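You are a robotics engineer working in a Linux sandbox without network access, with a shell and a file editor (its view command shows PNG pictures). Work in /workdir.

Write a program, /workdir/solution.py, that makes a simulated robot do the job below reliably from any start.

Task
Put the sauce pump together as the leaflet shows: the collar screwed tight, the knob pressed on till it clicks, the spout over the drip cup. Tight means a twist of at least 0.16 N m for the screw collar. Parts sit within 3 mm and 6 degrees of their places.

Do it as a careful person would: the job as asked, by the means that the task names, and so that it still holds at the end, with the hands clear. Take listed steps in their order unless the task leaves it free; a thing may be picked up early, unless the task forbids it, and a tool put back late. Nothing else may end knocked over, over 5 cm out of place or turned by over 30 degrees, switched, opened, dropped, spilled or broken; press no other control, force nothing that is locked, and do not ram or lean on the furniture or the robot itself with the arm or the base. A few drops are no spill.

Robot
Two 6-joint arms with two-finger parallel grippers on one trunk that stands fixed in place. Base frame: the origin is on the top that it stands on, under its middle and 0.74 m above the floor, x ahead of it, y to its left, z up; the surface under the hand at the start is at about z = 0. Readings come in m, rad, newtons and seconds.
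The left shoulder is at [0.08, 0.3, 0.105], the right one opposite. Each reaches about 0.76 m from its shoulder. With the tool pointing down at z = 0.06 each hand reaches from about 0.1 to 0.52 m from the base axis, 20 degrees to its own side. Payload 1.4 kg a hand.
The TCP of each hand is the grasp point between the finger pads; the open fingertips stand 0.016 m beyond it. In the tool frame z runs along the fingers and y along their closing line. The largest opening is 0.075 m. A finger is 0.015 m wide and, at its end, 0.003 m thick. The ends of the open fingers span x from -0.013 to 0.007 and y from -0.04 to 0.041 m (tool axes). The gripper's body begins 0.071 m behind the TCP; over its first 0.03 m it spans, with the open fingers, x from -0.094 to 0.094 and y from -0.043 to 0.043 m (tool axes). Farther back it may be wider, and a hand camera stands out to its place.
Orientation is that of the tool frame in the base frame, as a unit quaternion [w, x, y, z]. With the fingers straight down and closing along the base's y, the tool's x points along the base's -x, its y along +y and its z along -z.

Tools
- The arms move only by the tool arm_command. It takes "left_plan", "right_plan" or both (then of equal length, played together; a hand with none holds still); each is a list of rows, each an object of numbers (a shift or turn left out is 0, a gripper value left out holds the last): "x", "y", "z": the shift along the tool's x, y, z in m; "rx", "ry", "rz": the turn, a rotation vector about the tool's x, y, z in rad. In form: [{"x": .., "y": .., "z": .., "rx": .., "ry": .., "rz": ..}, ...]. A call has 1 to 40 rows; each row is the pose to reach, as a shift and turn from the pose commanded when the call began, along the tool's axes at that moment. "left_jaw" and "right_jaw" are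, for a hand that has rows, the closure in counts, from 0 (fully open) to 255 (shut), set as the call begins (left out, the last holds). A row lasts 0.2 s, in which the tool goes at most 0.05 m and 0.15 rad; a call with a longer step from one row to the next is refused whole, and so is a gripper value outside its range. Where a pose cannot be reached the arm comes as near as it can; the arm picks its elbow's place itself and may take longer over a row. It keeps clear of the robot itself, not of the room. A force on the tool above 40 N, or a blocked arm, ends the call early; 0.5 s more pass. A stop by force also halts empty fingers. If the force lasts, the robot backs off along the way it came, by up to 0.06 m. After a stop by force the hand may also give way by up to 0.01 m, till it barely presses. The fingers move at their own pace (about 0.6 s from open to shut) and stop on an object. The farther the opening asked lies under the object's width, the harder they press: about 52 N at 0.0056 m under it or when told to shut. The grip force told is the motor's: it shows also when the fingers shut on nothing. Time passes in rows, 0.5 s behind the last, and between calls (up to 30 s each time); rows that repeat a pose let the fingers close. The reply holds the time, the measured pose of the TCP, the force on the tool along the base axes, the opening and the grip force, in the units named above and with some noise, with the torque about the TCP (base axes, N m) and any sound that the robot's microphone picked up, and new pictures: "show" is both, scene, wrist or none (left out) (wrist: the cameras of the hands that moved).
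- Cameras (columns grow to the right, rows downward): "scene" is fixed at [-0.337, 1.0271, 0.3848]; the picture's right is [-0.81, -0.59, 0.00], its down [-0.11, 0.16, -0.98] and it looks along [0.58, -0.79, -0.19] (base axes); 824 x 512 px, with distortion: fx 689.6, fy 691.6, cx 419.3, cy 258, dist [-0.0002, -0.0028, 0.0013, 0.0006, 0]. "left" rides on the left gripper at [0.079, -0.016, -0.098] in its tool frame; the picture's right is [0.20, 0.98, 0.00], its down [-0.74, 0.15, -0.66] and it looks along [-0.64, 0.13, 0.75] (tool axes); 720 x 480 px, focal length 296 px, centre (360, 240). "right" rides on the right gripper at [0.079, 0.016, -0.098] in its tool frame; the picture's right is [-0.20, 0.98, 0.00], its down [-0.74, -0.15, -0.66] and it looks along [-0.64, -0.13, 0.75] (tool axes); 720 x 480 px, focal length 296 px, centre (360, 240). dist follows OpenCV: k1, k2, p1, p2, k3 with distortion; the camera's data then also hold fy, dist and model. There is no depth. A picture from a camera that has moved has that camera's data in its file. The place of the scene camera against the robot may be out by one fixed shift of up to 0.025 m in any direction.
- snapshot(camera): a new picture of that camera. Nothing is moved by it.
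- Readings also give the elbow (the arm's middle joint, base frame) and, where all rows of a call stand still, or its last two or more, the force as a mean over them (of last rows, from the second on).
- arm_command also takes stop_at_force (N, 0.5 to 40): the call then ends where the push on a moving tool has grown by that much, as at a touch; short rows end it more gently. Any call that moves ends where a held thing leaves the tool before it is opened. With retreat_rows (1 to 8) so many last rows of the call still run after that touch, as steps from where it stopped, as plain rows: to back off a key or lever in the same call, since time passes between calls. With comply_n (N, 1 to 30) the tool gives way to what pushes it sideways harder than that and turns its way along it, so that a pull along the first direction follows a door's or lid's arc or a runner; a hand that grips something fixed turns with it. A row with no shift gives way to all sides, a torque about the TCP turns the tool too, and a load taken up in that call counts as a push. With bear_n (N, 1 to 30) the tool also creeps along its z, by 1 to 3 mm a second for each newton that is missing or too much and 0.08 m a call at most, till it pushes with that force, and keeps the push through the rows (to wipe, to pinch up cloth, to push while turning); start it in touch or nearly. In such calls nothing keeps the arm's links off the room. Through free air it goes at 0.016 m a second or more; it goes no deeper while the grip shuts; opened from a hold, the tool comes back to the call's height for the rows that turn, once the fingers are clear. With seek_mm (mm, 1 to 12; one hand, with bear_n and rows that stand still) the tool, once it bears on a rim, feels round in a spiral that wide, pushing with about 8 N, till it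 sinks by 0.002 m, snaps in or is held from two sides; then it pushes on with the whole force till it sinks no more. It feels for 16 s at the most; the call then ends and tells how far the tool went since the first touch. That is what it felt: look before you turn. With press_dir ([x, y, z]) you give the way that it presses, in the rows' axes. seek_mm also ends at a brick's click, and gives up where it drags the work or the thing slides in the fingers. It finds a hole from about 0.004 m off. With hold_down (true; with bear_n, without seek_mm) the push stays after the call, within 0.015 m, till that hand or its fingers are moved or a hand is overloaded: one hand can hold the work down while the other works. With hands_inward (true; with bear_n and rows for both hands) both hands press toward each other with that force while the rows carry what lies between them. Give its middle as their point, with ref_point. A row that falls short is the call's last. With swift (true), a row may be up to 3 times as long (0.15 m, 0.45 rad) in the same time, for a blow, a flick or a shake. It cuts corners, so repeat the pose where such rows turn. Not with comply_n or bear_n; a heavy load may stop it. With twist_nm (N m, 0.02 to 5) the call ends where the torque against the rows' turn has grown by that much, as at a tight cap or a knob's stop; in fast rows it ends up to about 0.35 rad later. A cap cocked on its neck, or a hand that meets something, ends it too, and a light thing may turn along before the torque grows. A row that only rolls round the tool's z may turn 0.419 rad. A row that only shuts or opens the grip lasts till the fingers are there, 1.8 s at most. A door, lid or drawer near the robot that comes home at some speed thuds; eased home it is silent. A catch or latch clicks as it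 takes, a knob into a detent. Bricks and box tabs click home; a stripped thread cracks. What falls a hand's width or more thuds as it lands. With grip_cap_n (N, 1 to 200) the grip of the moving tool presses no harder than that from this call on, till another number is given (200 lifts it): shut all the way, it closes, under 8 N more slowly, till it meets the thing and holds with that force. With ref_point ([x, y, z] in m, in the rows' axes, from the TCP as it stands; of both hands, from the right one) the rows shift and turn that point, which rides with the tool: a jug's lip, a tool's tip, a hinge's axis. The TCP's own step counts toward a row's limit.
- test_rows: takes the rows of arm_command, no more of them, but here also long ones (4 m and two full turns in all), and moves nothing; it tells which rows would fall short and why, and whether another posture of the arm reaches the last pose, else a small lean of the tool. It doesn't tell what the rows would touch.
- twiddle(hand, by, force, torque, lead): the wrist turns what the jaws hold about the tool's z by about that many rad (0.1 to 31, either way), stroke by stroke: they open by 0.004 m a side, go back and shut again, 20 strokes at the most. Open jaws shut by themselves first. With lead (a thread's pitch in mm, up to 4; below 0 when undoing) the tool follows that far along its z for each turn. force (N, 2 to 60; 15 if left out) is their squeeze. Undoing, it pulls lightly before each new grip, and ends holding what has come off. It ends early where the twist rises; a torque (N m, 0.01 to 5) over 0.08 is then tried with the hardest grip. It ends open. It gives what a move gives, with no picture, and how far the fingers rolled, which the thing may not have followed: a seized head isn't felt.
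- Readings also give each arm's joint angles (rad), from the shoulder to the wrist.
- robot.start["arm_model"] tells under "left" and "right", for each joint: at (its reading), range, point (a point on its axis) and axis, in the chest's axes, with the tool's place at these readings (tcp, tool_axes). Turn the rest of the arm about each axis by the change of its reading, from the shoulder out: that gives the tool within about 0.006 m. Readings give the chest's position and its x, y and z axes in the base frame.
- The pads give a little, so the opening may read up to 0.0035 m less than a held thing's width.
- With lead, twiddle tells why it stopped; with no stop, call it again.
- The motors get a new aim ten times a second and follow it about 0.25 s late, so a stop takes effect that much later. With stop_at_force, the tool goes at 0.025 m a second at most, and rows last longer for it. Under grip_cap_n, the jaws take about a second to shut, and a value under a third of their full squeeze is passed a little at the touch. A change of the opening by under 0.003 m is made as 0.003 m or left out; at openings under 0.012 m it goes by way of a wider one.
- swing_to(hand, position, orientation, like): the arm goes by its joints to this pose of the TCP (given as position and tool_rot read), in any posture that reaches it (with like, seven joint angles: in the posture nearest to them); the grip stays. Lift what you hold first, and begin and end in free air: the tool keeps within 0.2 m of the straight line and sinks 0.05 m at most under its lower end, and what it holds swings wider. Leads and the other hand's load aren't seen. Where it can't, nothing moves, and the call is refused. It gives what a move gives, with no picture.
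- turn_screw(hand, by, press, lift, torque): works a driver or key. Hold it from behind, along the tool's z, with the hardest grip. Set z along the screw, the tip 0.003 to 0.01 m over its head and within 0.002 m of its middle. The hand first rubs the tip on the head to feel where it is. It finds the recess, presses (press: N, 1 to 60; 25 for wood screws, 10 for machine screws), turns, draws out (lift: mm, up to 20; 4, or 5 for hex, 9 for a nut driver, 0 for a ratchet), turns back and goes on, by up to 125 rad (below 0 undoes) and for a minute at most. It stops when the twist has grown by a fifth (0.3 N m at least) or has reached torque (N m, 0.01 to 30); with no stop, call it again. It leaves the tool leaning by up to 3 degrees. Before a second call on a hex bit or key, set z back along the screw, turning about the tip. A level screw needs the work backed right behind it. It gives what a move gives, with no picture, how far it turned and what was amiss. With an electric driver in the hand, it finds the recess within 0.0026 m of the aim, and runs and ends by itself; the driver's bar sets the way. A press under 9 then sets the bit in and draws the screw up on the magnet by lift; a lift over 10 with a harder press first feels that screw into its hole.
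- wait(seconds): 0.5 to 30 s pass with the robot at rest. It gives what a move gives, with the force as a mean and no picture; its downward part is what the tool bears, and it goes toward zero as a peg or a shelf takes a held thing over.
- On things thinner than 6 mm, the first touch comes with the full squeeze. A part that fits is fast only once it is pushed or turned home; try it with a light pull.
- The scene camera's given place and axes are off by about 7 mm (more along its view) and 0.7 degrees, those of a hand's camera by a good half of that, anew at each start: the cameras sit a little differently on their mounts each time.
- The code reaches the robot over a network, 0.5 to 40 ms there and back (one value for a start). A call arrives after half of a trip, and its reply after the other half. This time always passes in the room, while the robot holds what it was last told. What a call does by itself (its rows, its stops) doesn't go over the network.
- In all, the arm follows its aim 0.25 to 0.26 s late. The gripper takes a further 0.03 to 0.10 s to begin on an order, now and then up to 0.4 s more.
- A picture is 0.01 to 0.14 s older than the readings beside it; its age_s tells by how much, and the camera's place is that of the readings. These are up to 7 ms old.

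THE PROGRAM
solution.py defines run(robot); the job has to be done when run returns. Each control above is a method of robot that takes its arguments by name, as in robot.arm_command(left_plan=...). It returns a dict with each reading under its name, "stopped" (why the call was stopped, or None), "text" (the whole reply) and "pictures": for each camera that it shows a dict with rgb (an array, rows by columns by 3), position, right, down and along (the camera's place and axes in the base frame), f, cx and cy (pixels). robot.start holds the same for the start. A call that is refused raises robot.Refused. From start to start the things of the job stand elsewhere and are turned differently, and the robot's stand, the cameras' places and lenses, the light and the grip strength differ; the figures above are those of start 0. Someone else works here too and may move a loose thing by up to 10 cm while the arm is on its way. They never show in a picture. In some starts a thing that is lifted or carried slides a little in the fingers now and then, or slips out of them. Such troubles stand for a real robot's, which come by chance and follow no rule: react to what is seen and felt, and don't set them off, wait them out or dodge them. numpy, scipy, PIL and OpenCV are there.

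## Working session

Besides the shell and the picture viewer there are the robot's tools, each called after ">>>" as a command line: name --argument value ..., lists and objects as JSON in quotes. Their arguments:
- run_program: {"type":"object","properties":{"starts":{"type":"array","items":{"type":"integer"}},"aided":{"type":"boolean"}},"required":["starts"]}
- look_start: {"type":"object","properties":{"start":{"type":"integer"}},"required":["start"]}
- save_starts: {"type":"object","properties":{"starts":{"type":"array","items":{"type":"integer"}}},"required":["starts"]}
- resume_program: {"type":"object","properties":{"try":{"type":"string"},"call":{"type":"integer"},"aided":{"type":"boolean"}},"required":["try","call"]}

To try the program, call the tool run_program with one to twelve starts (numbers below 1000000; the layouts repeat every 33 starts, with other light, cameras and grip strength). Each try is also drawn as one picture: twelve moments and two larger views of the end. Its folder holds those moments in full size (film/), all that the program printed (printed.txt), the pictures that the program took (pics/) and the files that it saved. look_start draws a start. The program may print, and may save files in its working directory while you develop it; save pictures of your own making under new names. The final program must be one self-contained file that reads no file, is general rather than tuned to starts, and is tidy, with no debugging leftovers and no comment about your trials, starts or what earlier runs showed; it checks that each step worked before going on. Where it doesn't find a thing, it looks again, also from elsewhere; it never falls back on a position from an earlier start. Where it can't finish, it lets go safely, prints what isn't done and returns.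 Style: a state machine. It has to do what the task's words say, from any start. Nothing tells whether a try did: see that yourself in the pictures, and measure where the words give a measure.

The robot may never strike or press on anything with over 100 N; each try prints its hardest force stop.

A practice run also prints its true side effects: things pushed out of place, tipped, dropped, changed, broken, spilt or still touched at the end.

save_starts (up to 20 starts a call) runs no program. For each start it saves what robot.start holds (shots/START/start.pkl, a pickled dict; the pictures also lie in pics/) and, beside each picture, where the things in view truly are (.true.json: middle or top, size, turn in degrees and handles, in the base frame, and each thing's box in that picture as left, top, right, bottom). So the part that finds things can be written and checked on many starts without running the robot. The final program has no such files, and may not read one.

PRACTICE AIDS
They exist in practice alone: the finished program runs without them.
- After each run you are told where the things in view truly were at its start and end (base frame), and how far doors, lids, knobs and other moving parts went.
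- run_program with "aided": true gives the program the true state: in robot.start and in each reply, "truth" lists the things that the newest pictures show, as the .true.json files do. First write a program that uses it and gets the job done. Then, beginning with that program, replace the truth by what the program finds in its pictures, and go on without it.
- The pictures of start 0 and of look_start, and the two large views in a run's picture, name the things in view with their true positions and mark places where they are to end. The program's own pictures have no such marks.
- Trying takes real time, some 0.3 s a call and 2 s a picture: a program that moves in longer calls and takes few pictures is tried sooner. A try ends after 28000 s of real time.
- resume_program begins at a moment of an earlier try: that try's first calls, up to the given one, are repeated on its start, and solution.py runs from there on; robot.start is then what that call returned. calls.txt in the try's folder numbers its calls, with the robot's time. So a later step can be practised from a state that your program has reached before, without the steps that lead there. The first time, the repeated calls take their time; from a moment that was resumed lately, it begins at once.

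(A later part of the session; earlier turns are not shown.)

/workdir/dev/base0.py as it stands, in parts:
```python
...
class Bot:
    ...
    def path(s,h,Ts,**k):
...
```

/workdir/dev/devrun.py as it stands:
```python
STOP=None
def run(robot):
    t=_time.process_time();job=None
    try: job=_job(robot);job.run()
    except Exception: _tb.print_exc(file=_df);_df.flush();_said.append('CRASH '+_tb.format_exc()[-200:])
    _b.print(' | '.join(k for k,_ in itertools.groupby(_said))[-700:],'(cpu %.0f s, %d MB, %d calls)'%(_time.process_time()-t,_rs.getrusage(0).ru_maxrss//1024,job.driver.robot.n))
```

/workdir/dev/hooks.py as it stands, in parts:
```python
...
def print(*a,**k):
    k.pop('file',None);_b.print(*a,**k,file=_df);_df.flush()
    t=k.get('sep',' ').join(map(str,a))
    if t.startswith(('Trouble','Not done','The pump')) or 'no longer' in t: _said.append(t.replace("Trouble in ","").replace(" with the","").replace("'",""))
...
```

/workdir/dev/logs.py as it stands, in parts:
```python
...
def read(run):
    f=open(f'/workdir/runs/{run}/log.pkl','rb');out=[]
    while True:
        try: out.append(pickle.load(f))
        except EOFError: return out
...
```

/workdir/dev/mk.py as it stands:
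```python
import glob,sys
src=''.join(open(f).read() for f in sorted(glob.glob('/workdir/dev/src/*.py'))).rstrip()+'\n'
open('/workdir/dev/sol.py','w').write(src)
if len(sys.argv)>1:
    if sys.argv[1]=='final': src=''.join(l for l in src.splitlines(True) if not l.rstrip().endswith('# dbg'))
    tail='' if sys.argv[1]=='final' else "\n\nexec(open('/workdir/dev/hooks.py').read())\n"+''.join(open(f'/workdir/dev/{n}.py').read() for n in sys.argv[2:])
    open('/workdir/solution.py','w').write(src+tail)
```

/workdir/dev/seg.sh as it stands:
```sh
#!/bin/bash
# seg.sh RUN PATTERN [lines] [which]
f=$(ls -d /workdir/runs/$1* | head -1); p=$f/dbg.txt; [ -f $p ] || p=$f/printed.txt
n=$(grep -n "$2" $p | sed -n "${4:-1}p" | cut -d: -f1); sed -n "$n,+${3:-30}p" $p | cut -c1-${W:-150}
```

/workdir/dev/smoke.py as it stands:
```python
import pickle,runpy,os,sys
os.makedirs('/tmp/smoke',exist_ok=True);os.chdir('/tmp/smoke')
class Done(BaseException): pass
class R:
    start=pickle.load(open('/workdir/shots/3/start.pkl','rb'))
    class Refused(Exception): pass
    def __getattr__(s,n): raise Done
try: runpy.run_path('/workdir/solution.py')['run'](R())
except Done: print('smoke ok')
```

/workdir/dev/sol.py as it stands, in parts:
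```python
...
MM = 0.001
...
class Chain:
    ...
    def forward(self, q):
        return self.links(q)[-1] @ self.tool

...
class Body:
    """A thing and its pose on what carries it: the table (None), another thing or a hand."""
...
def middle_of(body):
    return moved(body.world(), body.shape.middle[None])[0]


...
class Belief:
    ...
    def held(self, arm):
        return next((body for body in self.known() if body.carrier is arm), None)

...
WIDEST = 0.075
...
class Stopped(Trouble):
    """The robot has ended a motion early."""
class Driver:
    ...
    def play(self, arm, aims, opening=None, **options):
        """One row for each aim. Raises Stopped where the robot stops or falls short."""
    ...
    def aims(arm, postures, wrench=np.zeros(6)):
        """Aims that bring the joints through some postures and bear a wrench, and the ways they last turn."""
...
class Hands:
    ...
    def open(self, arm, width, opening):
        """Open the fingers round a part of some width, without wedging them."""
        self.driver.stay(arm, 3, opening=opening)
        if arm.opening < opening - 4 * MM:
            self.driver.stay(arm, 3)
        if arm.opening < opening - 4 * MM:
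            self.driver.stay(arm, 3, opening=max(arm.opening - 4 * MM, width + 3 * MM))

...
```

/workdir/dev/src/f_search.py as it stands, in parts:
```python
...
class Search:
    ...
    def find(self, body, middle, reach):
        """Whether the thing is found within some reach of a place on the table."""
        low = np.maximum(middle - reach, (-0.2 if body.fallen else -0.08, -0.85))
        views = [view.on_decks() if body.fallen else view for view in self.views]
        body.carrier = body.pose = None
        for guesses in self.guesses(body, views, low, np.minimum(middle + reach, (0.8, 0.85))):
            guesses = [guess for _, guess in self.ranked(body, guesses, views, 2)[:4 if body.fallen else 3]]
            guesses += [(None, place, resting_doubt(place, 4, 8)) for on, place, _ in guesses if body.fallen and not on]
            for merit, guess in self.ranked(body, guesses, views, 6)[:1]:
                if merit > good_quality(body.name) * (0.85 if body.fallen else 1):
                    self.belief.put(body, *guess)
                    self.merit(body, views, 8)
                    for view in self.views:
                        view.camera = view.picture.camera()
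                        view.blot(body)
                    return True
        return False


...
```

```bash
cd /workdir/dev; sed -i 's/(0.85 if body.fallen else 1)/(0.75 if body.fallen else 1)/' src/f_search.py; for s in 3 25 0 5; do tail -c 120 ../runs/023_start$s/printed.txt; ls ../runs/023_start$s/pics | wc -l; tail -1 ../runs/023_start$s/calls.txt | cut -c1-60; done; stat -c '%y %n' ../runs/023_start*/dbg.txt | cut -c12-19,36-; W=150 ./seg.sh 023_start5 "ring right\|ring left" 50
```

```text
he ball no longer sits right. | The collar no longer sits right. | Not done: ball, collar (cpu 85 s, 314 MB, 737 calls)
370
737 1153.0 s arm_command
approach lid: the lid is not where it was | The pump is put together. (cpu 92 s, 311 MB, 764 calls)
380
764 1190.0 s arm_command
h cup: the cup is not where it was | grasp knob: out of reach | The pump is put together. (cpu 98 s, 308 MB, 791 calls)
398
791 1220.7 s arm_command
ert cup: it does not go in | insert ring: it does not go in | The pump is put together. (cpu 122 s, 310 MB, 1191 calls)
636
1191 1856.1 s arm_command
04:34:16 ../runs/023_start0/dbg.txt
04:02:52 ../runs/023_start1/dbg.txt
04:00:46 ../runs/023_start2/dbg.txt
04:36:39 ../runs/023_start25/dbg.txt
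04:33:37 ../runs/023_start3/dbg.txt
04:17:08 ../runs/023_start4/dbg.txt
04:57:02 ../runs/023_start5/dbg.txt
04:41:24 ../runs/023_start6/dbg.txt
  spring right cost 1.8 tilt 30 relay False
851 #564 approach
   align [-0.16  0.24  2.37] 0.5 bas0.33/481 hol0.37/188 jar0.64/111 lid0.58/229 bar0.25/31 cup0.35/67 spr0.37/104 turn 0.27/420 0 v275
   align [-1.13  0.26 -1.79] 0.7 bas0.33/485 hol0.38/198 jar0.65/113 lid0.60/222 bar0.34/22 cup0.31/72 spr0.27/423 turn 0.26/421 0 v510
864 #572 grasp
   at grip [ 0.13  0.84 -0.25] [-0.55  0.09  0.08] bas0.30/455 hol0.37/218 jar0.48/27 lid0.34/29 cup0.09/45 spr0.30/501
   opening 22.8 of 22.6 10.3
870 #575 lift
   held [ 0.   -1.13  1.14 -0.43 -0.03 -1.08] spr0.28/440 bas0.35/496 hol0.43/187 jar0.42/117 lid0.44/99 cup0.27/50 turn 0.29/446 -1 v675 hold 0.28/0.
871 #577 carry
877 #580 insert
   align [-1.05 -2.21  0.26] 0.5 spr0.34/442 bas0.41/11 jar0.73/45 lid0.34/260 bar0.26/203 hold 0.32/0.32
   align [-0.6   0.79 -1.66] 0.1 spr0.33/438 bas0.15/10 jar0.75/46 lid0.28/251 bar0.26/203 hold 0.31/0.31
   align [1.56 0.38 0.54] 0.5 spr0.32/436 jar0.76/41 lid0.34/242 bar0.27/208 hold 0.31/0.31
   align [-1.72 -0.69  0.16] 0.4 spr0.33/439 bas0.32/10 jar0.74/45 lid0.31/267 bar0.28/203 hold 0.31/0.31
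   align [0.46 1.29 0.51] 0.3 spr0.33/433 bas0.21/8 jar0.74/43 lid0.30/250 bar0.30/211 hold 0.31/0.31
   align [ 0.25 -0.71 -1.07] 0.3 spr0.34/430 bas0.21/8 jar0.76/45 lid0.32/256 bar0.26/205 hold 0.32/0.32
   to 100.5: 101.8 [ 0.29 -0.47] [-0.3  -0.09  0.02] -0.1 N
   to 97.8: 97.9 [ 0.37 -0.43] [-0.31 -0.11  0.  ] 0.2 N
   to 93.9: 94.9 [ 1.05 -0.75] [-0.39 -0.14 -0.15] -0.1 N
   seen 94.9 spr0.33/431 bas0.26/14 jar0.66/55 lid0.29/284 bar0.26/207 rin0.43/42
   to 90.9: 91.3 [ 0.93 -0.18] [-0.36  0.06  0.12] -0.1 N
   to 87.3: 88.3 [ 1.31 -0.66] [-0.37  0.04  0.09] 0.2 N
   to 72.0: 73.0 [1.21 0.33] [ 0.14 -0.01 -0.06] -2.0 N
   to 69.0: 70.7 [1.07 0.58] [ 0.13 -0.02 -0.08] -0.3 N
   to 67.0: 68.0 [0.82 1.21] [ 0.11  0.08 -0.08] -0.4 N
912 #602 release
917 #605 check
   seated [0. 0. 0. 0. 0. 0.] bas0.34/29 jar0.71/57 lid0.30/310 bar0.27/241 
   peek {'red': 0.02, 'yellow': 0.0, 'teal': 0.0, 'black': 0.89, 'grey': 0.07, 'pale': 0.02} bas0.53/108 lid0.61/215 bar0.45/201 cup0.49/25 spr0.10/11
The spring is in place.
922 #609 resume
922 #609 choose
  plunger right cost 0.5 tilt 30 relay False
922 #609 approach
   align [-1.87 -0.02 -1.93] 0.2 bas0.37/315 lid0.27/8 plu0.52/164 cup0.33/115
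   align [ 0.81 -0.28 -0.69] 0.3 bas0.36/316 plu0.54/157 cup0.34/113
931 #618 grasp
   at grip [ 0.49 -1.63  0.28] [0.53 0.27 0.44] bas0.42/265 jar0.50/15 plu0.53/178 cup0.30/63 rin0.69/58
   at grip [-0.2   0.38 -0.05] [-0.38  0.14 -0.38] bas0.43/253 plu0.51/176 cup0.32/59 rin0.74/54
   opening 8.8 of 10.0 38.3
938 #623 lift
   held [-0.14  0.19 -0.36  0.06 -0.18  0.63] plu0.61/123 bas0.49/258 jar0.46/14 cup0.41/66 rin0.62/67 hold 0.53/0.53
940 #625 carry
944 #628 insert
   align [ 0.06  1.06 -1.61] 0.3 plu0.60/119 jar0.72/34 lid0.37/226 bar0.19/212 hold 0.51/0.51
   align [ 1.79  0.71 -2.6 ] 2.0 plu0.56/120 jar0.71/36 lid0.39/222 bar0.25/221 hold 0.48/0.48
   align [ 0.75 -0.08  0.36] 0.5 plu0.54/123 jar0.72/33 lid0.38/202 bar0.25/207 hold 0.47/0.47
   to 38.1: 37.6 [1.75 0.93] [ 0.21 -0.19 -0.35] 2.8 N
   to 33.6: 32.8 [0.66 0.35] [-0.06  0.08 -0.42] 3.4 N
   seen 32.5 plu0.52/105 bas0.39/12 jar0.78/41 lid0.27/239 bar0.25/208
```

```bash
cd /workdir/dev; awk '/  ring (left|right) cost/{f=1} f{print} /The ring is in place/{exit}' ../runs/023_start5/dbg.txt | cut -c1-150 | grep -v "^   align" | head -70; grep -B12 -A3 "out of reach" ../runs/023_start0/dbg.txt | cut -c1-150
```

```text
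  ring right cost 1.8 tilt 30 relay False
1476 #940 approach
1483 #946 grasp
   at grip [ 0.42  0.63 -0.43] [-0.25  0.18  0.19] bas0.74/66 hol0.60/273 kno0.41/97 rin0.47/110
   opening 24.8 of 25.8 17.4
1488 #949 lift
   held [-3.    0.1  -0.38  0.03  1.48  0.67] rin0.52/75 bas0.74/62 hol0.57/247 kno0.46/95 hold 0.55/0.56
1490 #951 carry
1495 #954 insert
   to 41.6: 42.8 [1.39 0.47] [-0.12 -0.41  0.02] -0.6 N
   to 38.8: 41.1 [1.34 0.45] [ 0.1  -0.93 -0.23] 2.0 N
   to 37.1: 41.0 [1.98 0.73] [ 0.33 -1.48 -0.45] 7.2 N
   to 49.1: 49.5 [2.   0.71] [ 0.36 -1.59 -0.46] 1.0 N
   to 41.6: 41.2 [ 0.45 -0.2 ] [-0.21 -0.3   0.1 ] 5.6 N
   to 37.2: 40.1 [1.6  0.55] [ 0.1  -0.92 -0.36] 4.1 N
   to 36.1: 39.9 [2.36 1.27] [ 0.59 -1.66 -0.4 ] 10.4 N
   to 49.1: 48.1 [1.9  0.51] [ 0.38 -1.59 -0.58] -0.5 N
   to 41.6: 41.9 [-0.24  0.28] [-0.29  0.6  -0.1 ] 3.8 N
   to 37.9: 40.8 [1.08 1.64] [-0.06 -0.2  -0.1 ] 5.5 N
   to 49.1: 47.8 [1.23 0.57] [-0.31 -0.4  -0.31] 1.6 N
   to 41.6: 41.0 [-0.36  0.13] [-0.06  0.15 -0.01] 1.4 N
   to 37.0: 40.3 [1.33 0.77] [ 0.31 -0.72  0.02] 5.8 N
   to 49.1: 48.2 [ 1.6 -0.6] [ 0.18 -0.5  -0.13] -2.2 N
   to 41.6: 41.4 [-0.5   0.82] [ 0.31 -0.28 -0.04] 0.4 N
   to 37.4: 40.6 [-0.05  1.25] [ 0.56 -1.08 -0.04] 3.4 N
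   to 36.6: 40.4 [0.35 1.95] [ 0.49 -1.97 -0.13] 4.4 N
   to 49.1: 49.8 [0.03 2.43] [ 0.42 -2.11 -0.17] -5.0 N
   to 41.6: 41.8 [0.94 0.08] [-0.18  0.07  0.32] 0.2 N
   to 37.8: 40.2 [2.31 1.06] [ 0.06 -0.71 -0.16] 1.9 N
   to 36.2: 39.8 [3.62 2.17] [ 0.38 -1.61 -0.38] 0.7 N
   to 35.8: 40.1 [5.39 3.22] [ 0.52 -2.44 -0.52] 3.7 N
   to 49.1: 50.5 [5.48 3.6 ] [ 0.22 -2.87 -0.78] -2.8 N
   to 41.6: 41.0 [-0.22 -0.04] [-0.16  0.34  0.16] 3.7 N
   to 37.0: 40.0 [1.32 0.31] [ 0.23 -0.54  0.07] 5.4 N
   to 49.1: 49.5 [ 2.05 -0.5 ] [ 0.53 -0.95 -0.12] -1.5 N
   to 41.6: 43.1 [-0.1  0.8] [-0.09  0.13  0.28] 1.3 N
   to 39.1: 40.4 [1.14 1.82] [ 0.02 -0.21  0.29] 3.1 N
   to 36.4: 40.1 [3.18 2.84] [ 0.38 -0.86  0.22] 4.7 N
   to 49.1: 48.1 [3.55 2.56] [ 0.33 -0.84 -0.06] -0.2 N
Trouble in 'insert' with the ring: it does not go in
1625 #1031 take_up
   examined 0.43/0.44 [ 0.01 -0.04 -0.24 -0.14  1.17  0.33]
1637 #1042 resume
1637 #1042 carry
1641 #1045 insert
   to 42.3: 42.2 [-0.08 -1.11] [-0.24 -0.16 -0.19] 0.2 N
   to 38.2: 38.2 [-0.27 -1.  ] [-0.24 -0.16 -0.19] 0.9 N
   seen 38.3 rin0.51/73 lid0.65/88 bar0.32/95 plu0.49/52 col0.25/143
   to 34.3: 33.9 [-1.33 -1.06] [-0.17 -0.13 -0.19] 0.3 N
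   to 29.9: 29.5 [-0.82 -0.27] [-0.08 -0.09 -0.16] 0.4 N
   to 4.0: 3.4 [-0.32  0.24] [ 0.09 -0.48  0.26] -1.8 N
   to -0.6: 0.4 [-0.69  0.26] [ 0.2  -0.83  0.36] 0.7 N
   to -3.6: -0.1 [-0.37  0.69] [ 0.6  -1.72  0.38] 3.3 N
   to -4.1: -0.5 [-0.06  0.92] [ 0.99 -2.62  0.4 ] 4.2 N
1673 #1065 release
1678 #1068 check
   seated [-0.31  0.36  0.2  -0.07  0.03 -0.  ] bas0.51/39 lid0.45/183 bar0.33/92 plu0.51/36 col0.16/102 rin0.48/82 
The ring is in place.
997 #638 release
1003 #641 check
   seated [-0.37  0.2   0.14  0.11 -0.14 -0.  ] bas0.26/215 jar0.65/66 lid0.38/314 bar0.28/90 plu0.45/46 cup0.30/55 col0.23/110 rin0.47/89 
The ring is in place.
1003 #642 resume
1003 #642 choose
  knob left cost 0.4 tilt 23 relay False
1003 #642 approach
   align [ 0.23  0.9  -2.26] 0.2 kno0.48/92
   align [ 0.26 -1.29  1.76] 0.1 kno0.46/88
   align [-0.19  0.2  -0.75] 0.3 kno0.47/90
1020 #654 grasp
Trouble in 'grasp' with the knob: out of reach
1021 #655 back_away
1024 #657 resume
1024 #657 choose
```

```bash
cd /workdir/dev; cat >> hooks.py <<'EOF'
def _drops(job):
    """practice only: let go of chosen parts in mid carry"""
    start=_os.getcwd().split('start')[-1];todo=[]
    if _os.path.exists('/workdir/dev/drops.txt'):
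        todo=next((l.split()[1:] for l in open('/workdir/dev/drops.txt') if l.split()[:1]==[start]),[])
    D=job.driver;play=D.play;gone=[0.0]
    def _play(arm,aims,opening=None,**o):
        load=job.belief.held(arm)
        if load is None: gone[0]=0.0
        elif load.name in todo and job.goal is not None and not job.placed and not o:
            way=gone[0]+np.cumsum(np.linalg.norm(np.diff(arm.chain.forward(np.array([arm.aim,*aims]))[:,:3,3],axis=0),axis=1));gone[0]=way[-1]
            k=int(np.argmax(way>0.11))
            if way[-1]>0.11:
                todo.remove(load.name)
                if k: play(arm,aims[:k])
                print('   TEST DROP',load.name,middle_of(load)/MM);_said.append('DROP '+load.name)
                play(arm,aims[k:k+2],min(arm.opening+0.012,WIDEST));play(arm,[arm.aim]*4,0.0)
                raise Stopped('test drop')
        return play(arm,aims,opening,**o)
    D.play=_play
EOF
sed -i 's/try: job=_job(robot);job.run()/try: job=_job(robot);_drops(job);job.run()/' devrun.py
cat > drops.txt <<'EOF'
7 cup barrel collar spout
8 spring ring knob
9 lid plunger knob
10 cup ball spout
11 barrel plunger spout
12 spring collar knob
13 lid ring ball
14 jar barrel plunger
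EOF
rm -f resume.txt; python mk.py dev devrun; python smoke.py; cp -r src src_024
```

```text
smoke ok
```

>>> run_program --starts '[7,8,9,10,11,12,13,14]' --aided true

```text
start 7: the program ran to its end; ended at 6082 s after 3583 calls; force stops 0; side effects: none; picture: runs/024_start7/film.png
truly, at the start (base frame, m): pump base middle [0.307, 0.278, 0.019], turned -91.0 degrees; sauce jar middle [0.395, 0.6, 0.05], turned -10.0 degrees; drip cup middle [0.2, 0.424, 0.01], turned 141.0 degrees; pump lid middle [0.332, 0.455, 0.007], turned -64.0 degrees; pump barrel middle [0.252, 0.564, 0.052], turned -168.0 degrees; valve ball middle [0.422, 0.14, 0.008], turned 6.0 degrees; pump spring middle [0.128, 0.17, 0.031], turned -101.0 degrees; pump plunger middle [0.135, 0.012, 0.043], turned 146.0 degrees; portion ring middle [0.241, -0.148, 0.007], turned 17.0 degrees; pump spout middle [0.407, -0.059, 0.077], turned -58.0 degrees; screw collar middle [0.156, 0.331, 0.009], turned -9.0 degrees; pump knob middle [0.106, -0.075, 0.014], turned -36.0 degrees; drying holder middle [0.383, 0.014, 0.029], turned -58.0 degrees
truly, at the end (base frame, m): pump base middle [0.307, 0.278, 0.019], turned -91.0 degrees; sauce jar middle [0.337, 0.278, 0.063], turned -91.0 degrees; drip cup middle [0.241, 0.28, 0.023], turned 89.0 degrees; pump lid middle [0.336, 0.279, 0.112], turned -91.0 degrees; pump barrel middle [0.358, 0.279, 0.085], turned -94.0 degrees; pump plunger middle [0.359, 0.279, 0.143], turned -151.0 degrees; portion ring middle [0.359, 0.279, 0.151], turned 99.0 degrees; pump spout middle [0.441, -0.114, 0.017], turned -149.0 degrees; screw collar middle [0.359, 0.279, 0.146], turned -29.0 degrees; pump knob middle [0.359,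 0.279, 0.187], turned 84.0 degrees; drying holder middle [0.384, 0.02, 0.029], turned -55.0 degrees
he fingers | DROP barrel | carry barrel: test drop | lift barrel: stopped in row 7 (left hand): the held thing left the tool; the commanded pose is now the measured one | carry barrel: it seems to have slid in the fingers | approach spring: the collar is not where it was | DROP collar | carry collar: test drop | check collar: it does not sit right | screw collar: its thread does not take | check collar: it does not sit right | screw collar: its thread does not take | check collar: it does not sit right | screw collar: its thread does not take | DROP spout | carry spout: test drop | choose spout: no hand can bring it in | approach spout: the spout is not where it was | Not done: collar, spout (cpu 268 s, 326 MB, 3583 calls)

start 8: the program ran to its end; ended at 1572 s after 1094 calls; force stops 0; side effects: none; picture: runs/024_start8/film.png
truly, at the start (base frame, m): pump base middle [0.254, -0.028, 0.019], turned -6.0 degrees; sauce jar middle [0.326, 0.411, 0.05], turned -23.0 degrees; drip cup middle [0.098, 0.136, 0.01], turned -49.0 degrees; pump lid middle [0.404, 0.206, 0.007], turned 100.0 degrees; pump barrel middle [0.289, 0.215, 0.052], turned 100.0 degrees; valve ball middle [0.327, -0.345, 0.008], turned -6.0 degrees; pump spring middle [0.239, -0.382, 0.031], turned -82.0 degrees; pump plunger middle [0.301, -0.283, 0.043], turned -49.0 degrees; portion ring middle [0.413, -0.359, 0.007], turned -170.0 degrees; pump spout middle [0.416, -0.223, 0.077], turned -129.0 degrees; screw collar middle [0.105, -0.134, 0.009], turned 141.0 degrees; pump knob middle [0.232, -0.239, 0.014], turned -58.0 degrees; drying holder middle [0.433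, -0.165, 0.029], turned -93.0 degrees; leaflet middle [0.588, -0.023, 0.133], turned -90.0 degrees
truly, at the end (base frame, m): pump base middle [0.254, -0.028, 0.019], turned -6.0 degrees; sauce jar middle [0.257, 0.003, 0.063], turned 174.0 degrees; drip cup middle [0.247, -0.093, 0.023], turned -6.0 degrees; pump lid middle [0.257, 0.003, 0.112], turned -7.0 degrees; drying holder middle [0.433, -0.165, 0.029], turned -93.0 degrees
carry lid: stopped in row 5 (left hand): the held thing left the tool; the commanded pose is now the measured one | carry lid: it seems to have slid in the fingers | approach barrel: it is turned otherwise than it seemed | DROP spring | carry spring: test drop | DROP ring | carry ring: test drop | DROP knob | carry knob: test drop | approach knob: the knob is not where it was | resume knob: it is not found | Not done: knob, spout (cpu 155 s, 333 MB, 1094 calls)

start 9: the program ran to its end; ended at 1710 s after 1097 calls; force stops 0; side effects: none; picture: runs/024_start9/film.png
truly, at the start (base frame, m): pump base middle [0.229, -0.3, 0.019], turned -91.0 degrees; sauce jar middle [0.264, 0.051, 0.05], turned 157.0 degrees; drip cup middle [0.027, -0.132, 0.01], turned 127.0 degrees; pump lid middle [0.289, -0.112, 0.007], turned -82.0 degrees; pump barrel middle [0.164, -0.169, 0.052], turned 107.0 degrees; valve ball middle [0.134, -0.393, 0.008], turned 68.0 degrees; pump spring middle [0.19, -0.594, 0.031], turned 34.0 degrees; pump plunger middle [0.261, -0.567, 0.043], turned -162.0 degrees; portion ring middle [0.375, -0.379, 0.007], turned 156.0 degrees; pump spout middle [0.349, -0.611, 0.077], turned -84.0 degrees; screw collar middle [0.169, -0.45, 0.009], turned -5.0 degrees; pump knob middle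 [0.114, -0.679, 0.014], turned 59.0 degrees; leaflet middle [0.522, -0.361, 0.133], turned -89.0 degrees; drying holder middle [0.359, -0.535, 0.029], turned -84.0 degrees
truly, at the end (base frame, m): pump base middle [0.229, -0.3, 0.019], turned -91.0 degrees; sauce jar middle [0.259, -0.3, 0.063], turned 88.0 degrees; drip cup middle [0.163, -0.298, 0.023], turned 89.0 degrees; pump lid middle [0.259, -0.3, 0.112], turned -92.0 degrees; pump barrel middle [0.281, -0.301, 0.085], turned 85.0 degrees; pump plunger middle [0.281, -0.301, 0.143], turned 54.0 degrees; portion ring middle [0.281, -0.301, 0.152], turned -130.0 degrees; pump spout middle [0.199, -0.298, 0.103], turned -93.0 degrees; screw collar middle [0.281, -0.301, 0.136], turned 66.0 degrees; pump knob middle [0.281, -0.301, 0.187], turned 147.0 degrees; drying holder middle [0.357, -0.534, 0.029], turned -85.0 degrees
approach cup: the robot would not take it in this way | insert cup: it seems to have slid in the fingers | lift jar: it seems to have slid in the fingers | carry jar: stopped in row 17 (right hand): the held thing left the tool; the commanded pose is now the measured one | carry jar: it has slipped out of the fingers | DROP lid | carry lid: test drop | approach ball: out of reach | approach spring: the plunger is not where it was | approach spring: the spout is not where it was | DROP plunger | carry plunger: test drop | DROP knob | carry knob: test drop | The pump is put together. (cpu 195 s, 338 MB, 1097 calls)

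start 10: the program ran to its end; ended at 1646 s after 1131 calls; force stops 0; side effects: none; picture: runs/024_start10/film.png
truly, at the start (base frame, m): pump base middle [0.342, 0.039, 0.019], turned 88.0 degrees; sauce jar middle [0.378, 0.386, 0.05], turned -114.0 degrees; drip cup middle [0.166, 0.113, 0.01], turned -132.0 degrees; pump lid middle [0.399, 0.233, 0.007], turned -94.0 degrees; pump barrel middle [0.225, 0.257, 0.052], turned 118.0 degrees; valve ball middle [0.464, 0.165, 0.008], turned 14.0 degrees; pump spring middle [0.42, 0.135, 0.031], turned -14.0 degrees; pump plunger middle [0.519, -0.239, 0.043], turned 122.0 degrees; portion ring middle [0.398, -0.38, 0.007], turned -154.0 degrees; pump spout middle [0.38, -0.292, 0.077], turned -94.0 degrees; screw collar middle [0.135, -0.235, 0.009], turned -93.0 degrees; pump knob middle [0.178, -0.098, 0.014], turned -76.0 degrees; drying holder middle [0.401, -0.218, 0.029], turned -92.0 degrees; leaflet middle [0.602, 0.073, 0.133], turned -89.0 degrees
truly, at the end (base frame, m): pump base middle [0.342, 0.039, 0.019], turned 88.0 degrees; sauce jar middle [0.311, 0.04, 0.063], turned -93.0 degrees; drip cup middle [0.408, 0.037, 0.023], turned -93.0 degrees; pump lid middle [0.312, 0.039, 0.112], turned 87.0 degrees; pump barrel middle [0.29, 0.04, 0.085], turned 85.0 degrees; portion ring middle [0.29, 0.04, 0.152], turned -172.0 degrees; pump spout middle [0.482, -0.4, 0.017], turned -172.0 degrees; screw collar middle [0.29, 0.04, 0.136], turned 74.0 degrees; pump knob middle [0.291, 0.04, 0.187], turned -47.0 degrees; drying holder middle [0.399, -0.218, 0.029], turned -93.0 degrees; leaflet middle [0.602, 0.073, 0.133], turned -89.0 degrees
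DROP cup | carry cup: test drop | DROP ball | carry ball: test drop | carry spring: it seems to have slid in the fingers | carry plunger: stopped in row 5 (right hand): the held thing left the tool; the commanded pose is now the measured one | DROP spout | carry spout: test drop | approach spout: the spout is not where it was | choose spout: no hand can bring it in | Not done: spout (cpu 172 s, 328 MB, 1131 calls)

start 11: the program ran to its end; ended at 293 s after 210 calls; force stops 0; side effects: none; picture: runs/024_start11/film.png
truly, at the start (base frame, m): pump base middle [0.394, -0.081, 0.019], turned -6.0 degrees; sauce jar middle [0.208, -0.179, 0.05], turned -10.0 degrees; drip cup middle [0.057, 0.142, 0.01], turned 74.0 degrees; pump lid middle [0.134, -0.02, 0.007], turned -68.0 degrees; pump barrel middle [0.321, 0.131, 0.052], turned -67.0 degrees; valve ball middle [0.478, -0.295, 0.008], turned 163.0 degrees; pump spring middle [0.191, -0.519, 0.031], turned 178.0 degrees; pump plunger middle [0.493, -0.357, 0.043], turned -8.0 degrees; portion ring middle [0.265, -0.287, 0.007], turned 4.0 degrees; pump spout middle [0.356, -0.457, 0.077], turned -95.0 degrees; screw collar middle [0.136, -0.455, 0.009], turned 62.0 degrees; pump knob middle [0.241, -0.41, 0.014], turned -8.0 degrees; drying holder middle [0.38, -0.383, 0.029], turned -95.0 degrees; leaflet middle [0.589, -0.099, 0.133], turned -92.0 degrees
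truly, at the end (base frame, m): pump base middle [0.394, -0.081, 0.019], turned -6.0 degrees; sauce jar middle [0.208, -0.179, 0.05], turned -10.0 degrees; drip cup middle [0.057, 0.142, 0.01], turned 74.0 degrees; pump lid middle [0.134, -0.02, 0.007], turned -68.0 degrees; pump barrel middle [0.321, 0.131, 0.052], turned -67.0 degrees; valve ball middle [0.478, -0.295, 0.008], turned 163.0 degrees; pump spring middle [0.191, -0.519, 0.031], turned 178.0 degrees; pump plunger middle [0.493, -0.357, 0.043], turned -8.0 degrees; portion ring middle [0.265, -0.287, 0.007], turned 4.0 degrees; pump spout middle [0.356, -0.457, 0.077], turned -95.0 degrees; screw collar middle [0.136, -0.455, 0.009], turned 62.0 degrees; pump knob middle [0.241, -0.41, 0.014], turned -8.0 degrees; drying holder middle [0.38, -0.383, 0.029], turned -95.0 degrees; leaflet middle [0.589, -0.099, 0.133], turned -92.0 degrees
approach cup: the robot would not take it in this way | back_away cup: out of reach | approach cup: the robot would not take it in this way | Not done: cup, jar, lid, barrel, ball, spring, plunger, collar, ring, knob, spout (cpu 48 s, 289 MB, 210 calls)

start 12: the program ran to its end; ended at 946 s after 676 calls; force stops 4, the hardest at 48 N; side effects: none; picture: runs/024_start12/film.png
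truly, at the start (base frame, m): pump base middle [0.23, 0.158, 0.019], turned 70.0 degrees; sauce jar middle [0.359, 0.417, 0.05], turned 58.0 degrees; drip cup middle [0.229, 0.331, 0.01], turned -108.0 degrees; pump lid middle [0.156, 0.459, 0.007], turned -140.0 degrees; pump barrel middle [0.355, 0.526, 0.052], turned 159.0 degrees; valve ball middle [0.246, -0.133, 0.008], turned -72.0 degrees; pump spring middle [0.158, -0.096, 0.031], turned -168.0 degrees; pump plunger middle [0.366, -0.199, 0.043], turned -118.0 degrees; portion ring middle [0.138, -0.185, 0.007], turned -129.0 degrees; pump spout middle [0.364, -0.139, 0.077], turned -74.0 degrees; screw collar middle [0.409, 0.181, 0.009], turned -19.0 degrees; pump knob middle [0.222, -0.045, 0.014], turned -172.0 degrees; leaflet middle [0.584, 0.123, 0.133], turned -93.0 degrees; drying holder middle [0.361, -0.062, 0.029], turned -74.0 degrees
truly, at the end (base frame, m): pump base middle [0.23, 0.158, 0.019], turned 70.0 degrees; sauce jar middle [0.201, 0.168, 0.063], turned 70.0 degrees; drip cup middle [0.292, 0.134, 0.023], turned -110.0 degrees; pump lid middle [0.201, 0.168, 0.112], turned 70.0 degrees; pump barrel middle [0.18, 0.174, 0.085], turned 70.0 degrees; pump spring middle [0.198, 0.067, 0.012], turned -63.0 degrees; pump plunger middle [0.366, -0.199, 0.043], turned -118.0 degrees; portion ring middle [0.138, -0.185, 0.007], turned -129.0 degrees; pump spout middle [0.364, -0.139, 0.077], turned -74.0 degrees; screw collar middle [0.409, 0.181, 0.009], turned -19.0 degrees; pump knob middle [0.222, -0.045, 0.014], turned -172.0 degrees; drying holder middle [0.361, -0.062, 0.029], turned -74.0 degrees; leaflet middle [0.584, 0.123, 0.133], turned -93.0 degrees
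ool passed its limit at 48 N (the readings are from after the stop); the commanded pose is now the measured one | insert spring: stopped in row 3 (right hand): the force on the tool passed its limit at 44 N (the readings are from after the stop); the commanded pose is now the measured one | insert spring: stopped in row 3 (right hand): the force on the tool passed its limit at 48 N (the readings are from after the stop); the commanded pose is now the measured one | insert spring: stopped in row 3 (right hand): the force on the tool passed its limit at 45 N (the readings are from after the stop); the commanded pose is now the measured one | Not done: spring, plunger, collar, ring, knob, spout (cpu 155 s, 333 MB, 676 calls)

start 13: the program ran to its end; ended at 1144 s after 761 calls; force stops 0; side effects: none; picture: runs/024_start13/film.png
truly, at the start (base frame, m): pump base middle [0.334, 0.144, 0.019], turned -83.0 degrees; sauce jar middle [0.472, 0.486, 0.05], turned -63.0 degrees; drip cup middle [0.26, 0.262, 0.01], turned -163.0 degrees; pump lid middle [0.363, 0.347, 0.007], turned -164.0 degrees; pump barrel middle [0.26, 0.514, 0.052], turned 11.0 degrees; valve ball middle [0.457, -0.049, 0.008], turned 76.0 degrees; pump spring middle [0.433, 0.043, 0.031], turned 45.0 degrees; pump plunger middle [0.229, -0.036, 0.043], turned 157.0 degrees; portion ring middle [0.167, 0.174, 0.007], turned 73.0 degrees; pump spout middle [0.362, -0.178, 0.077], turned -77.0 degrees; screw collar middle [0.356, -0.248, 0.009], turned -69.0 degrees; pump knob middle [0.084, -0.08, 0.014], turned -36.0 degrees; drying holder middle [0.363, -0.101, 0.029], turned -77.0 degrees; leaflet middle [0.579, 0.107, 0.133], turned -90.0 degrees
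truly, at the end (base frame, m): pump base middle [0.334, 0.144, 0.019], turned -83.0 degrees; sauce jar middle [0.363, 0.148, 0.063], turned -83.0 degrees; drip cup middle [0.269, 0.135, 0.023], turned -83.0 degrees; pump lid middle [0.362, 0.149, 0.112], turned -84.0 degrees; pump barrel middle [0.384, 0.151, 0.085], turned -86.0 degrees; pump plunger middle [0.385, 0.151, 0.143], turned 176.0 degrees; portion ring middle [0.385, 0.151, 0.152], turned 31.0 degrees; pump spout middle [0.362, -0.178, 0.077], turned -77.0 degrees; screw collar middle [0.384, 0.151, 0.136], turned -82.0 degrees; pump knob middle [0.212, -0.043, 0.017], turned -13.0 degrees; drying holder middle [0.363, -0.101, 0.029], turned -77.0 degrees; leaflet middle [0.579, 0.106, 0.133], turned -90.0 degrees
carry jar: it seems to have slid in the fingers | DROP lid | carry lid: test drop | DROP ball | carry ball: test drop | DROP ring | carry ring: test drop | carry knob: out of reach | take_up knob: out of reach | Not done: knob, spout (cpu 89 s, 335 MB, 761 calls)

start 14: the program ran to its end; ended at 1198 s after 773 calls; force stops 0; side effects: none; picture: runs/024_start14/film.png
truly, at the start (base frame, m): pump base middle [0.292, 0.187, 0.019], turned -91.0 degrees; sauce jar middle [0.516, 0.499, 0.05], turned -82.0 degrees; drip cup middle [0.157, 0.338, 0.01], turned -36.0 degrees; pump lid middle [0.403, 0.366, 0.007], turned -149.0 degrees; pump barrel middle [0.188, 0.479, 0.052], turned 94.0 degrees; pump plunger middle [0.439, 0.209, 0.043], turned 141.0 degrees; portion ring middle [0.216, -0.081, 0.007], turned -22.0 degrees; pump spout middle [0.369, -0.196, 0.077], turned -90.0 degrees; screw collar middle [0.087, 0.133, 0.009], turned -42.0 degrees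; pump knob middle [0.14, -0.176, 0.014], turned 42.0 degrees; drying holder middle [0.386, -0.121, 0.029], turned -90.0 degrees; leaflet middle [0.594, 0.165, 0.133], turned -92.0 degrees
truly, at the end (base frame, m): pump base middle [0.292, 0.187, 0.019], turned -91.0 degrees; sauce jar middle [0.323, 0.186, 0.063], turned -92.0 degrees; drip cup middle [0.227, 0.187, 0.023], turned -91.0 degrees; pump lid middle [0.322, 0.186, 0.112], turned -93.0 degrees; pump barrel middle [0.344, 0.185, 0.085], turned -5.0 degrees; pump plunger middle [0.345, 0.185, 0.143], turned -95.0 degrees; portion ring middle [0.345, 0.186, 0.152], turned 8.0 degrees; pump spout middle [0.261, 0.19, 0.103], turned -94.0 degrees; screw collar middle [0.344, 0.185, 0.136], turned -13.0 degrees; pump knob middle [0.345, 0.185, 0.187], turned 146.0 degrees; drying holder middle [0.384, -0.125, 0.029], turned -90.0 degrees; leaflet middle [0.594, 0.165, 0.133], turned -92.0 degrees
DROP jar | carry jar: test drop | DROP barrel | carry barrel: test drop | DROP plunger | carry plunger: test drop | The pump is put together. (cpu 103 s, 319 MB, 773 calls)
```

```bash
cd /workdir/dev; cut -c1-160 ../runs/024_start11/dbg.txt | head -60; grep -n "fall short" -r ../runs/024_start11/calls.txt | head -3; python - <<'EOF'
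from logs import *
L=read('024_start11')
k=0
for n,(name,kw,r) in enumerate(L):
    if name=='test_rows' and 'fall short' in r['text']:
        k+=1
        if k<4: print(n,r['text'][:700]);print()
EOF
```

```text
0 #0 begin
6 #4 survey
  missing []
79 #82 resume
79 #82 choose
  cup right cost 0.9 tilt 0 relay False
79 #82 approach
   align [-0.66 -0.77 -1.08] 0.3 cup0.50/172
Trouble in 'approach' with the cup: the robot would not take it in this way
119 #89 back_away
122 #90 resume
122 #90 choose
  cup right cost 1.0 tilt 0 relay False
122 #90 approach
   align [-0.1  -0.48  1.29] 0.2 lid0.55/143 cup0.67/174
Trouble in 'approach' with the cup: the robot would not take it in this way
134 #98 back_away
137 #99 resume
137 #99 choose
  cup right cost 1.5 tilt 23 relay False
137 #99 approach
   align [ 0.31 -0.27  0.73] 0.7 cup0.52/171
Trouble in 'approach' with the cup: the robot would not take it in this way
148 #106 back_away
150 #107 resume
150 #107 choose
  cup right cost 1.8 tilt 23 relay False
150 #107 approach
   align [0.22 0.68 0.13] 0.4 lid0.61/81 cup0.71/131
Trouble in 'approach' with the cup: the robot would not take it in this way
164 #122 back_away
166 #123 resume
166 #123 choose
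  cup right cost 0.9 tilt 0 relay False
166 #123 approach
   align [-0.95  1.25  1.14] 0.4 cup0.55/174
   align [ 0.88 -1.72 -1.04] 0.5 cup0.53/174
   align [0.57 0.16 0.89] 0.3 cup0.50/173
Trouble in 'approach' with the cup: the robot would not take it in this way
181 #134 back_away
Trouble in 'back_away' with the cup: out of reach
183 #136 back_away
Trouble in 'back_away' with the cup: out of reach
185 #138 back_away
188 #140 resume
188 #140 choose
  cup right cost 1.0 tilt 0 relay False
188 #140 approach
   align [-1.09  0.01  0.61] 0.3 lid0.56/137 cup0.67/173
Trouble in 'approach' with the cup: the robot would not take it in this way
202 #147 back_away
204 #148 resume
204 #148 choose
  cup right cost 1.5 tilt 23 relay False
204 #148 approach
   align [-0.89 -0.04  1.51] 0.9 cup0.53/170
   align [ 0.64 -0.46 -1.07] 0.6 cup0.53/169
Trouble in 'approach' with the cup: the robot would not take it in this way
218 #157 back_away
220 #158 resume
89 right hand would fall short: row 1, 2 (row 1: the arm would meet the robot's body; short by 0.028 m and 0.017 rad; no clear posture reaches the last pose from here)

91 right hand would fall short: row 2, 3, 4, 5, 6, 7, 8, 9, 10, 11, 12, 13, 14, 15, 16, 17, 18, 19 (row 2: the arm would meet the other arm; short by 0.033 m and 0.122 rad; another posture of the arm reaches the last pose)

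98 right hand would fall short: row 1, 2 (row 1: the arm would meet the robot's body; short by 0.029 m and 0.017 rad; no clear posture reaches the last pose from here)
```

```bash
cd /workdir/dev; awk '/  knob (left|right) cost/{f=1} f{print}' ../runs/024_start13/dbg.txt | cut -c1-170 | head -60; python - <<'EOF'
from logs import *
L=read('024_start13')
for n,(name,kw,r) in enumerate(L):
    if name=='arm_command' and 'out of reach' in r['text']: print(n,r['text'][:500],r.get('right_joint angles'),r.get('left_joint angles'));print()
EOF
```

```text
  knob left cost 1.7 tilt 23 relay False
1093 #713 approach
   align [-0.48  0.49 -1.22] 0.2 kno0.48/94
1102 #720 grasp
   at grip [ 0.83 -0.62  0.28] [ 0.02 -0.09  0.06] kno0.46/97
   opening 38.5 of 39.6 45.6
1106 #723 lift
   held [ 0.14  0.26 -0.37 -0.1   0.08 -0.22] kno0.53/83 hold 0.57/0.58
1108 #725 carry
Trouble in 'carry' with the knob: out of reach
1110 #727 take_up
Trouble in 'take_up' with the knob: out of reach
1112 #729 take_up
Trouble in 'take_up' with the knob: out of reach
1114 #731 take_up
Trouble in 'take_up' with the knob: out of reach
1115 #733 take_up
Trouble in 'take_up' with the knob: out of reach
1117 #735 take_up
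Trouble in 'take_up' with the knob: out of reach
1119 #737 take_up
Trouble in 'take_up' with the knob: out of reach
1120 #739 take_up
Trouble in 'take_up' with the knob: out of reach
1122 #741 take_up
Trouble in 'take_up' with the knob: out of reach
1124 #743 take_up
Trouble in 'take_up' with the knob: out of reach
1125 #745 take_up
Trouble in 'take_up' with the knob: out of reach
1127 #747 take_up
Trouble in 'take_up' with the knob: out of reach
1129 #749 take_up
Trouble in 'take_up' with the knob: out of reach
1130 #751 take_up
Trouble in 'take_up' with the knob: out of reach
1132 #753 give_up
1137 #757 finish
Not done: knob, spout
727 clock: 1110.0
left_position: [0.2116, -0.0575, 0.1084]
left_tool_rot: [0.121, 0.756, 0.625, -0.152]
left_wrist_force: [-0.4, -0.7, -1.9]
left_ft_torque: [-0.04, 0.01, -0.04]
left_opening: 0.0385
left_grasp_force: 45.6
left_joint angles: [1.133, 0.29, 0.0, 1.557, 0.977, 1.339, -0.59]
left_elbow: [0.1, 0.2141, 0.3579]
left hand out of reach, approached as far as the arm can: row 5 (row 5: the arm would meet the other arm; short by 0.005 m and 0.017 rad)
right_position: [0.2892, -0.1507, 0.2979]
ri [0.604, -0.229, 0.0, 1.391, 1.321, 1.63, 0.061] [1.133, 0.29, 0.0, 1.557, 0.977, 1.339, -0.59]

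729 clock: 1111.9
left_position: [0.209, -0.051, 0.1091]
left_tool_rot: [0.107, 0.75, 0.635, -0.148]
left_wrist_force: [0.2, -0.2, -1.7]
left_ft_torque: [-0.05, 0.04, -0.05]
left_opening: 0.0385
left_grasp_force: 45.9
left_joint angles: [1.131, 0.29, 0.0, 1.55, 1.012, 1.342, -0.572]
left_elbow: [0.1012, 0.2137, 0.358]
left hand out of reach, approached as far as the arm can: row 2 (row 2: the arm would meet the other arm; short by 0.007 m and 0.0 rad)
right_position: [0.2892, -0.1507, 0.2979]
right_ [0.604, -0.229, 0.0, 1.391, 1.321, 1.63, 0.061] [1.131, 0.29, 0.0, 1.55, 1.012, 1.342, -0.572]

731 clock: 1113.6
left_position: [0.2086, -0.0505, 0.111]
left_tool_rot: [0.108, 0.75, 0.635, -0.149]
left_wrist_force: [0.5, 1.6, -1.6]
left_ft_torque: [-0.07, -0.01, -0.04]
left_opening: 0.0385
left_grasp_force: 45.6
left_joint angles: [1.131, 0.284, 0.0, 1.548, 1.018, 1.342, -0.572]
left_elbow: [0.0999, 0.2149, 0.3578]
left hand out of reach, approached as far as the arm can: row 1 (row 1: the arm would meet the other arm; short by 0.005 m and 0.017 rad)
right_position: [0.2893, -0.1509, 0.2979]
 [0.604, -0.229, 0.0, 1.391, 1.321, 1.63, 0.061] [1.131, 0.284, 0.0, 1.548, 1.018, 1.342, -0.572]

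733 clock: 1115.3
left_position: [0.208, -0.05, 0.1123]
left_tool_rot: [0.106, 0.751, 0.635, -0.148]
left_wrist_force: [-1.7, 2.4, -0.7]
left_ft_torque: [-0.07, 0.0, -0.04]
left_opening: 0.0385
left_grasp_force: 45.6
left_joint angles: [1.133, 0.286, 0.0, 1.541, 1.026, 1.342, -0.572]
left_elbow: [0.0999, 0.2149, 0.3578]
left hand out of reach, approached as far as the arm can: row 1 (row 1: the arm would meet the other arm; short by 0.007 m and 0.017 rad)
right_position: [0.2893, -0.1508, 0.2979]
ri [0.604, -0.229, 0.0, 1.391, 1.321, 1.63, 0.061] [1.133, 0.286, 0.0, 1.541, 1.026, 1.342, -0.572]

735 clock: 1117.0
left_position: [0.2081, -0.0501, 0.1124]
left_tool_rot: [0.106, 0.751, 0.635, -0.148]
left_wrist_force: [-0.9, 2.1, -1.6]
left_ft_torque: [-0.05, 0.01, -0.02]
left_opening: 0.0385
left_grasp_force: 45.4
left_joint angles: [1.133, 0.286, 0.0, 1.541, 1.026, 1.342, -0.572]
left_elbow: [0.1, 0.214, 0.358]
left hand out of reach, approached as far as the arm can: row 1 (row 1: the arm would meet the other arm; short by 0.006 m and 0.017 rad)
right_position: [0.2893, -0.1508, 0.2979]
rig [0.604, -0.229, 0.0, 1.391, 1.321, 1.63, 0.061] [1.133, 0.286, 0.0, 1.541, 1.026, 1.342, -0.572]

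737 clock: 1118.7
left_position: [0.2081, -0.0502, 0.1125]
left_tool_rot: [0.106, 0.751, 0.635, -0.148]
left_wrist_force: [-1.0, 3.0, -2.7]
left_ft_torque: [-0.07, -0.01, -0.05]
left_opening: 0.0385
left_grasp_force: 45.4
left_joint angles: [1.133, 0.286, 0.0, 1.541, 1.026, 1.342, -0.572]
left_elbow: [0.1, 0.214, 0.358]
left hand out of reach, approached as far as the arm can: row 1 (row 1: the arm would meet the other arm; short by 0.006 m and 0.017 rad)
right_position: [0.2893, -0.1508, 0.2979]
ri [0.604, -0.229, 0.0, 1.391, 1.321, 1.63, 0.061] [1.133, 0.286, 0.0, 1.541, 1.026, 1.342, -0.572]

739 clock: 1120.3
left_position: [0.2081, -0.0502, 0.1125]
left_tool_rot: [0.106, 0.751, 0.635, -0.148]
left_wrist_force: [-0.8, 1.5, -1.4]
left_ft_torque: [-0.03, 0.01, -0.03]
left_opening: 0.0385
left_grasp_force: 46.0
left_joint angles: [1.133, 0.286, 0.0, 1.541, 1.026, 1.342, -0.572]
left_elbow: [0.1, 0.214, 0.358]
left hand out of reach, approached as far as the arm can: row 1 (row 1: the arm would meet the other arm; short by 0.006 m and 0.017 rad)
right_position: [0.2893, -0.1508, 0.2979]
rig [0.604, -0.229, 0.0, 1.391, 1.321, 1.63, 0.061] [1.133, 0.286, 0.0, 1.541, 1.026, 1.342, -0.572]

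741 clock: 1122.0
left_position: [0.2082, -0.0503, 0.1126]
left_tool_rot: [0.106, 0.751, 0.635, -0.148]
left_wrist_force: [-0.8, 1.8, -1.1]
left_ft_torque: [-0.05, 0.0, -0.02]
left_opening: 0.0385
left_grasp_force: 46.1
left_joint angles: [1.133, 0.286, 0.0, 1.539, 1.026, 1.342, -0.572]
left_elbow: [0.1, 0.214, 0.358]
left hand out of reach, approached as far as the arm can: row 1 (row 1: the arm would meet the other arm; short by 0.006 m and 0.017 rad)
right_position: [0.2893, -0.1508, 0.2979]
righ [0.604, -0.229, 0.0, 1.391, 1.321, 1.63, 0.061] [1.133, 0.286, 0.0, 1.539, 1.026, 1.342, -0.572]

743 clock: 1123.7
left_position: [0.2082, -0.0503, 0.1126]
left_tool_rot: [0.106, 0.751, 0.635, -0.148]
left_wrist_force: [-0.4, 1.3, -0.6]
left_ft_torque: [-0.04, -0.01, -0.04]
left_opening: 0.0385
left_grasp_force: 45.5
left_joint angles: [1.133, 0.286, 0.0, 1.539, 1.026, 1.342, -0.571]
left_elbow: [0.1, 0.214, 0.358]
left hand out of reach, approached as far as the arm can: row 1 (row 1: the arm would meet the other arm; short by 0.006 m and 0.017 rad)
right_position: [0.2893, -0.1508, 0.2979]
ri [0.604, -0.229, 0.0, 1.391, 1.321, 1.63, 0.061] [1.133, 0.286, 0.0, 1.539, 1.026, 1.342, -0.571]

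745 clock: 1125.3
left_position: [0.2082, -0.0503, 0.1126]
left_tool_rot: [0.106, 0.751, 0.635, -0.147]
left_wrist_force: [-0.2, 1.1, -0.9]
left_ft_torque: [-0.07, -0.02, -0.05]
left_opening: 0.0385
left_grasp_force: 45.1
left_joint angles: [1.133, 0.286, 0.0, 1.539, 1.026, 1.342, -0.571]
left_elbow: [0.1, 0.214, 0.358]
left hand out of reach, approached as far as the arm can: row 1 (row 1: the arm would meet the other arm; short by 0.006 m and 0.017 rad)
right_position: [0.2893, -0.1508, 0.2979]
ri [0.604, -0.229, 0.0, 1.391, 1.321, 1.63, 0.061] [1.133, 0.286, 0.0, 1.539, 1.026, 1.342, -0.571]

747 clock: 1127.0
left_position: [0.2082, -0.0503, 0.1127]
left_tool_rot: [0.106, 0.751, 0.635, -0.147]
left_wrist_force: [-0.7, 2.4, -1.0]
left_ft_torque: [-0.06, 0.02, -0.01]
left_opening: 0.0385
left_grasp_force: 45.5
left_joint angles: [1.133, 0.286, 0.0, 1.539, 1.026, 1.342, -0.571]
left_elbow: [0.1, 0.214, 0.358]
left hand out of reach, approached as far as the arm can: row 1 (row 1: the arm would meet the other arm; short by 0.006 m and 0.017 rad)
right_position: [0.2893, -0.1508, 0.2979]
rig [0.604, -0.229, 0.0, 1.391, 1.321, 1.63, 0.061] [1.133, 0.286, 0.0, 1.539, 1.026, 1.342, -0.571]

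749 clock: 1128.7
left_position: [0.2082, -0.0504, 0.1127]
left_tool_rot: [0.106, 0.751, 0.635, -0.147]
left_wrist_force: [-0.4, 0.2, -0.9]
left_ft_torque: [-0.06, 0.01, -0.04]
left_opening: 0.0385
left_grasp_force: 45.5
left_joint angles: [1.133, 0.286, 0.0, 1.539, 1.026, 1.342, -0.571]
left_elbow: [0.1, 0.214, 0.358]
left hand out of reach, approached as far as the arm can: row 1 (row 1: the arm would meet the other arm; short by 0.006 m and 0.017 rad)
right_position: [0.2893, -0.1508, 0.2979]
rig [0.604, -0.229, 0.0, 1.391, 1.321, 1.63, 0.061] [1.133, 0.286, 0.0, 1.539, 1.026, 1.342, -0.571]

751 clock: 1130.4
left_position: [0.2082, -0.0504, 0.1127]
left_tool_rot: [0.106, 0.751, 0.635, -0.147]
left_wrist_force: [-0.2, 0.5, -1.3]
left_ft_torque: [-0.05, 0.0, -0.01]
left_opening: 0.0385
left_grasp_force: 46.0
left_joint angles: [1.133, 0.286, 0.0, 1.539, 1.026, 1.342, -0.571]
left_elbow: [0.1, 0.214, 0.358]
left hand out of reach, approached as far as the arm can: row 1 (row 1: the arm would meet the other arm; short by 0.006 m and 0.017 rad)
right_position: [0.2893, -0.1508, 0.2979]
righ [0.604, -0.229, 0.0, 1.391, 1.321, 1.63, 0.061] [1.133, 0.286, 0.0, 1.539, 1.026, 1.342, -0.571]

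753 clock: 1132.0
left_position: [0.2082, -0.0504, 0.1127]
left_tool_rot: [0.106, 0.751, 0.635, -0.147]
left_wrist_force: [-0.8, 1.0, -0.7]
left_ft_torque: [-0.03, 0.01, -0.06]
left_opening: 0.0385
left_grasp_force: 45.6
left_joint angles: [1.133, 0.286, 0.0, 1.539, 1.026, 1.342, -0.571]
left_elbow: [0.1, 0.214, 0.358]
left hand out of reach, approached as far as the arm can: row 1 (row 1: the arm would meet the other arm; short by 0.006 m and 0.017 rad)
right_position: [0.2893, -0.1508, 0.2979]
rig [0.604, -0.229, 0.0, 1.391, 1.321, 1.63, 0.061] [1.133, 0.286, 0.0, 1.539, 1.026, 1.342, -0.571]

754 clock: 1132.8
left_position: [0.2082, -0.0504, 0.1127]
left_tool_rot: [0.106, 0.751, 0.635, -0.147]
left_wrist_force: [-0.5, 0.0, 0.1]
left_ft_torque: [-0.06, -0.01, -0.02]
left_opening: 0.0385
left_grasp_force: 45.8
left_joint angles: [1.133, 0.286, 0.0, 1.539, 1.026, 1.342, -0.571]
left_elbow: [0.1, 0.214, 0.358]
left hand out of reach, approached as far as the arm can: row 1 (row 1: the arm would meet the other arm; short by 0.003 m and 0.017 rad)
right_position: [0.2893, -0.1508, 0.2979]
rig [0.604, -0.229, 0.0, 1.391, 1.321, 1.63, 0.061] [1.133, 0.286, 0.0, 1.539, 1.026, 1.342, -0.571]
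```

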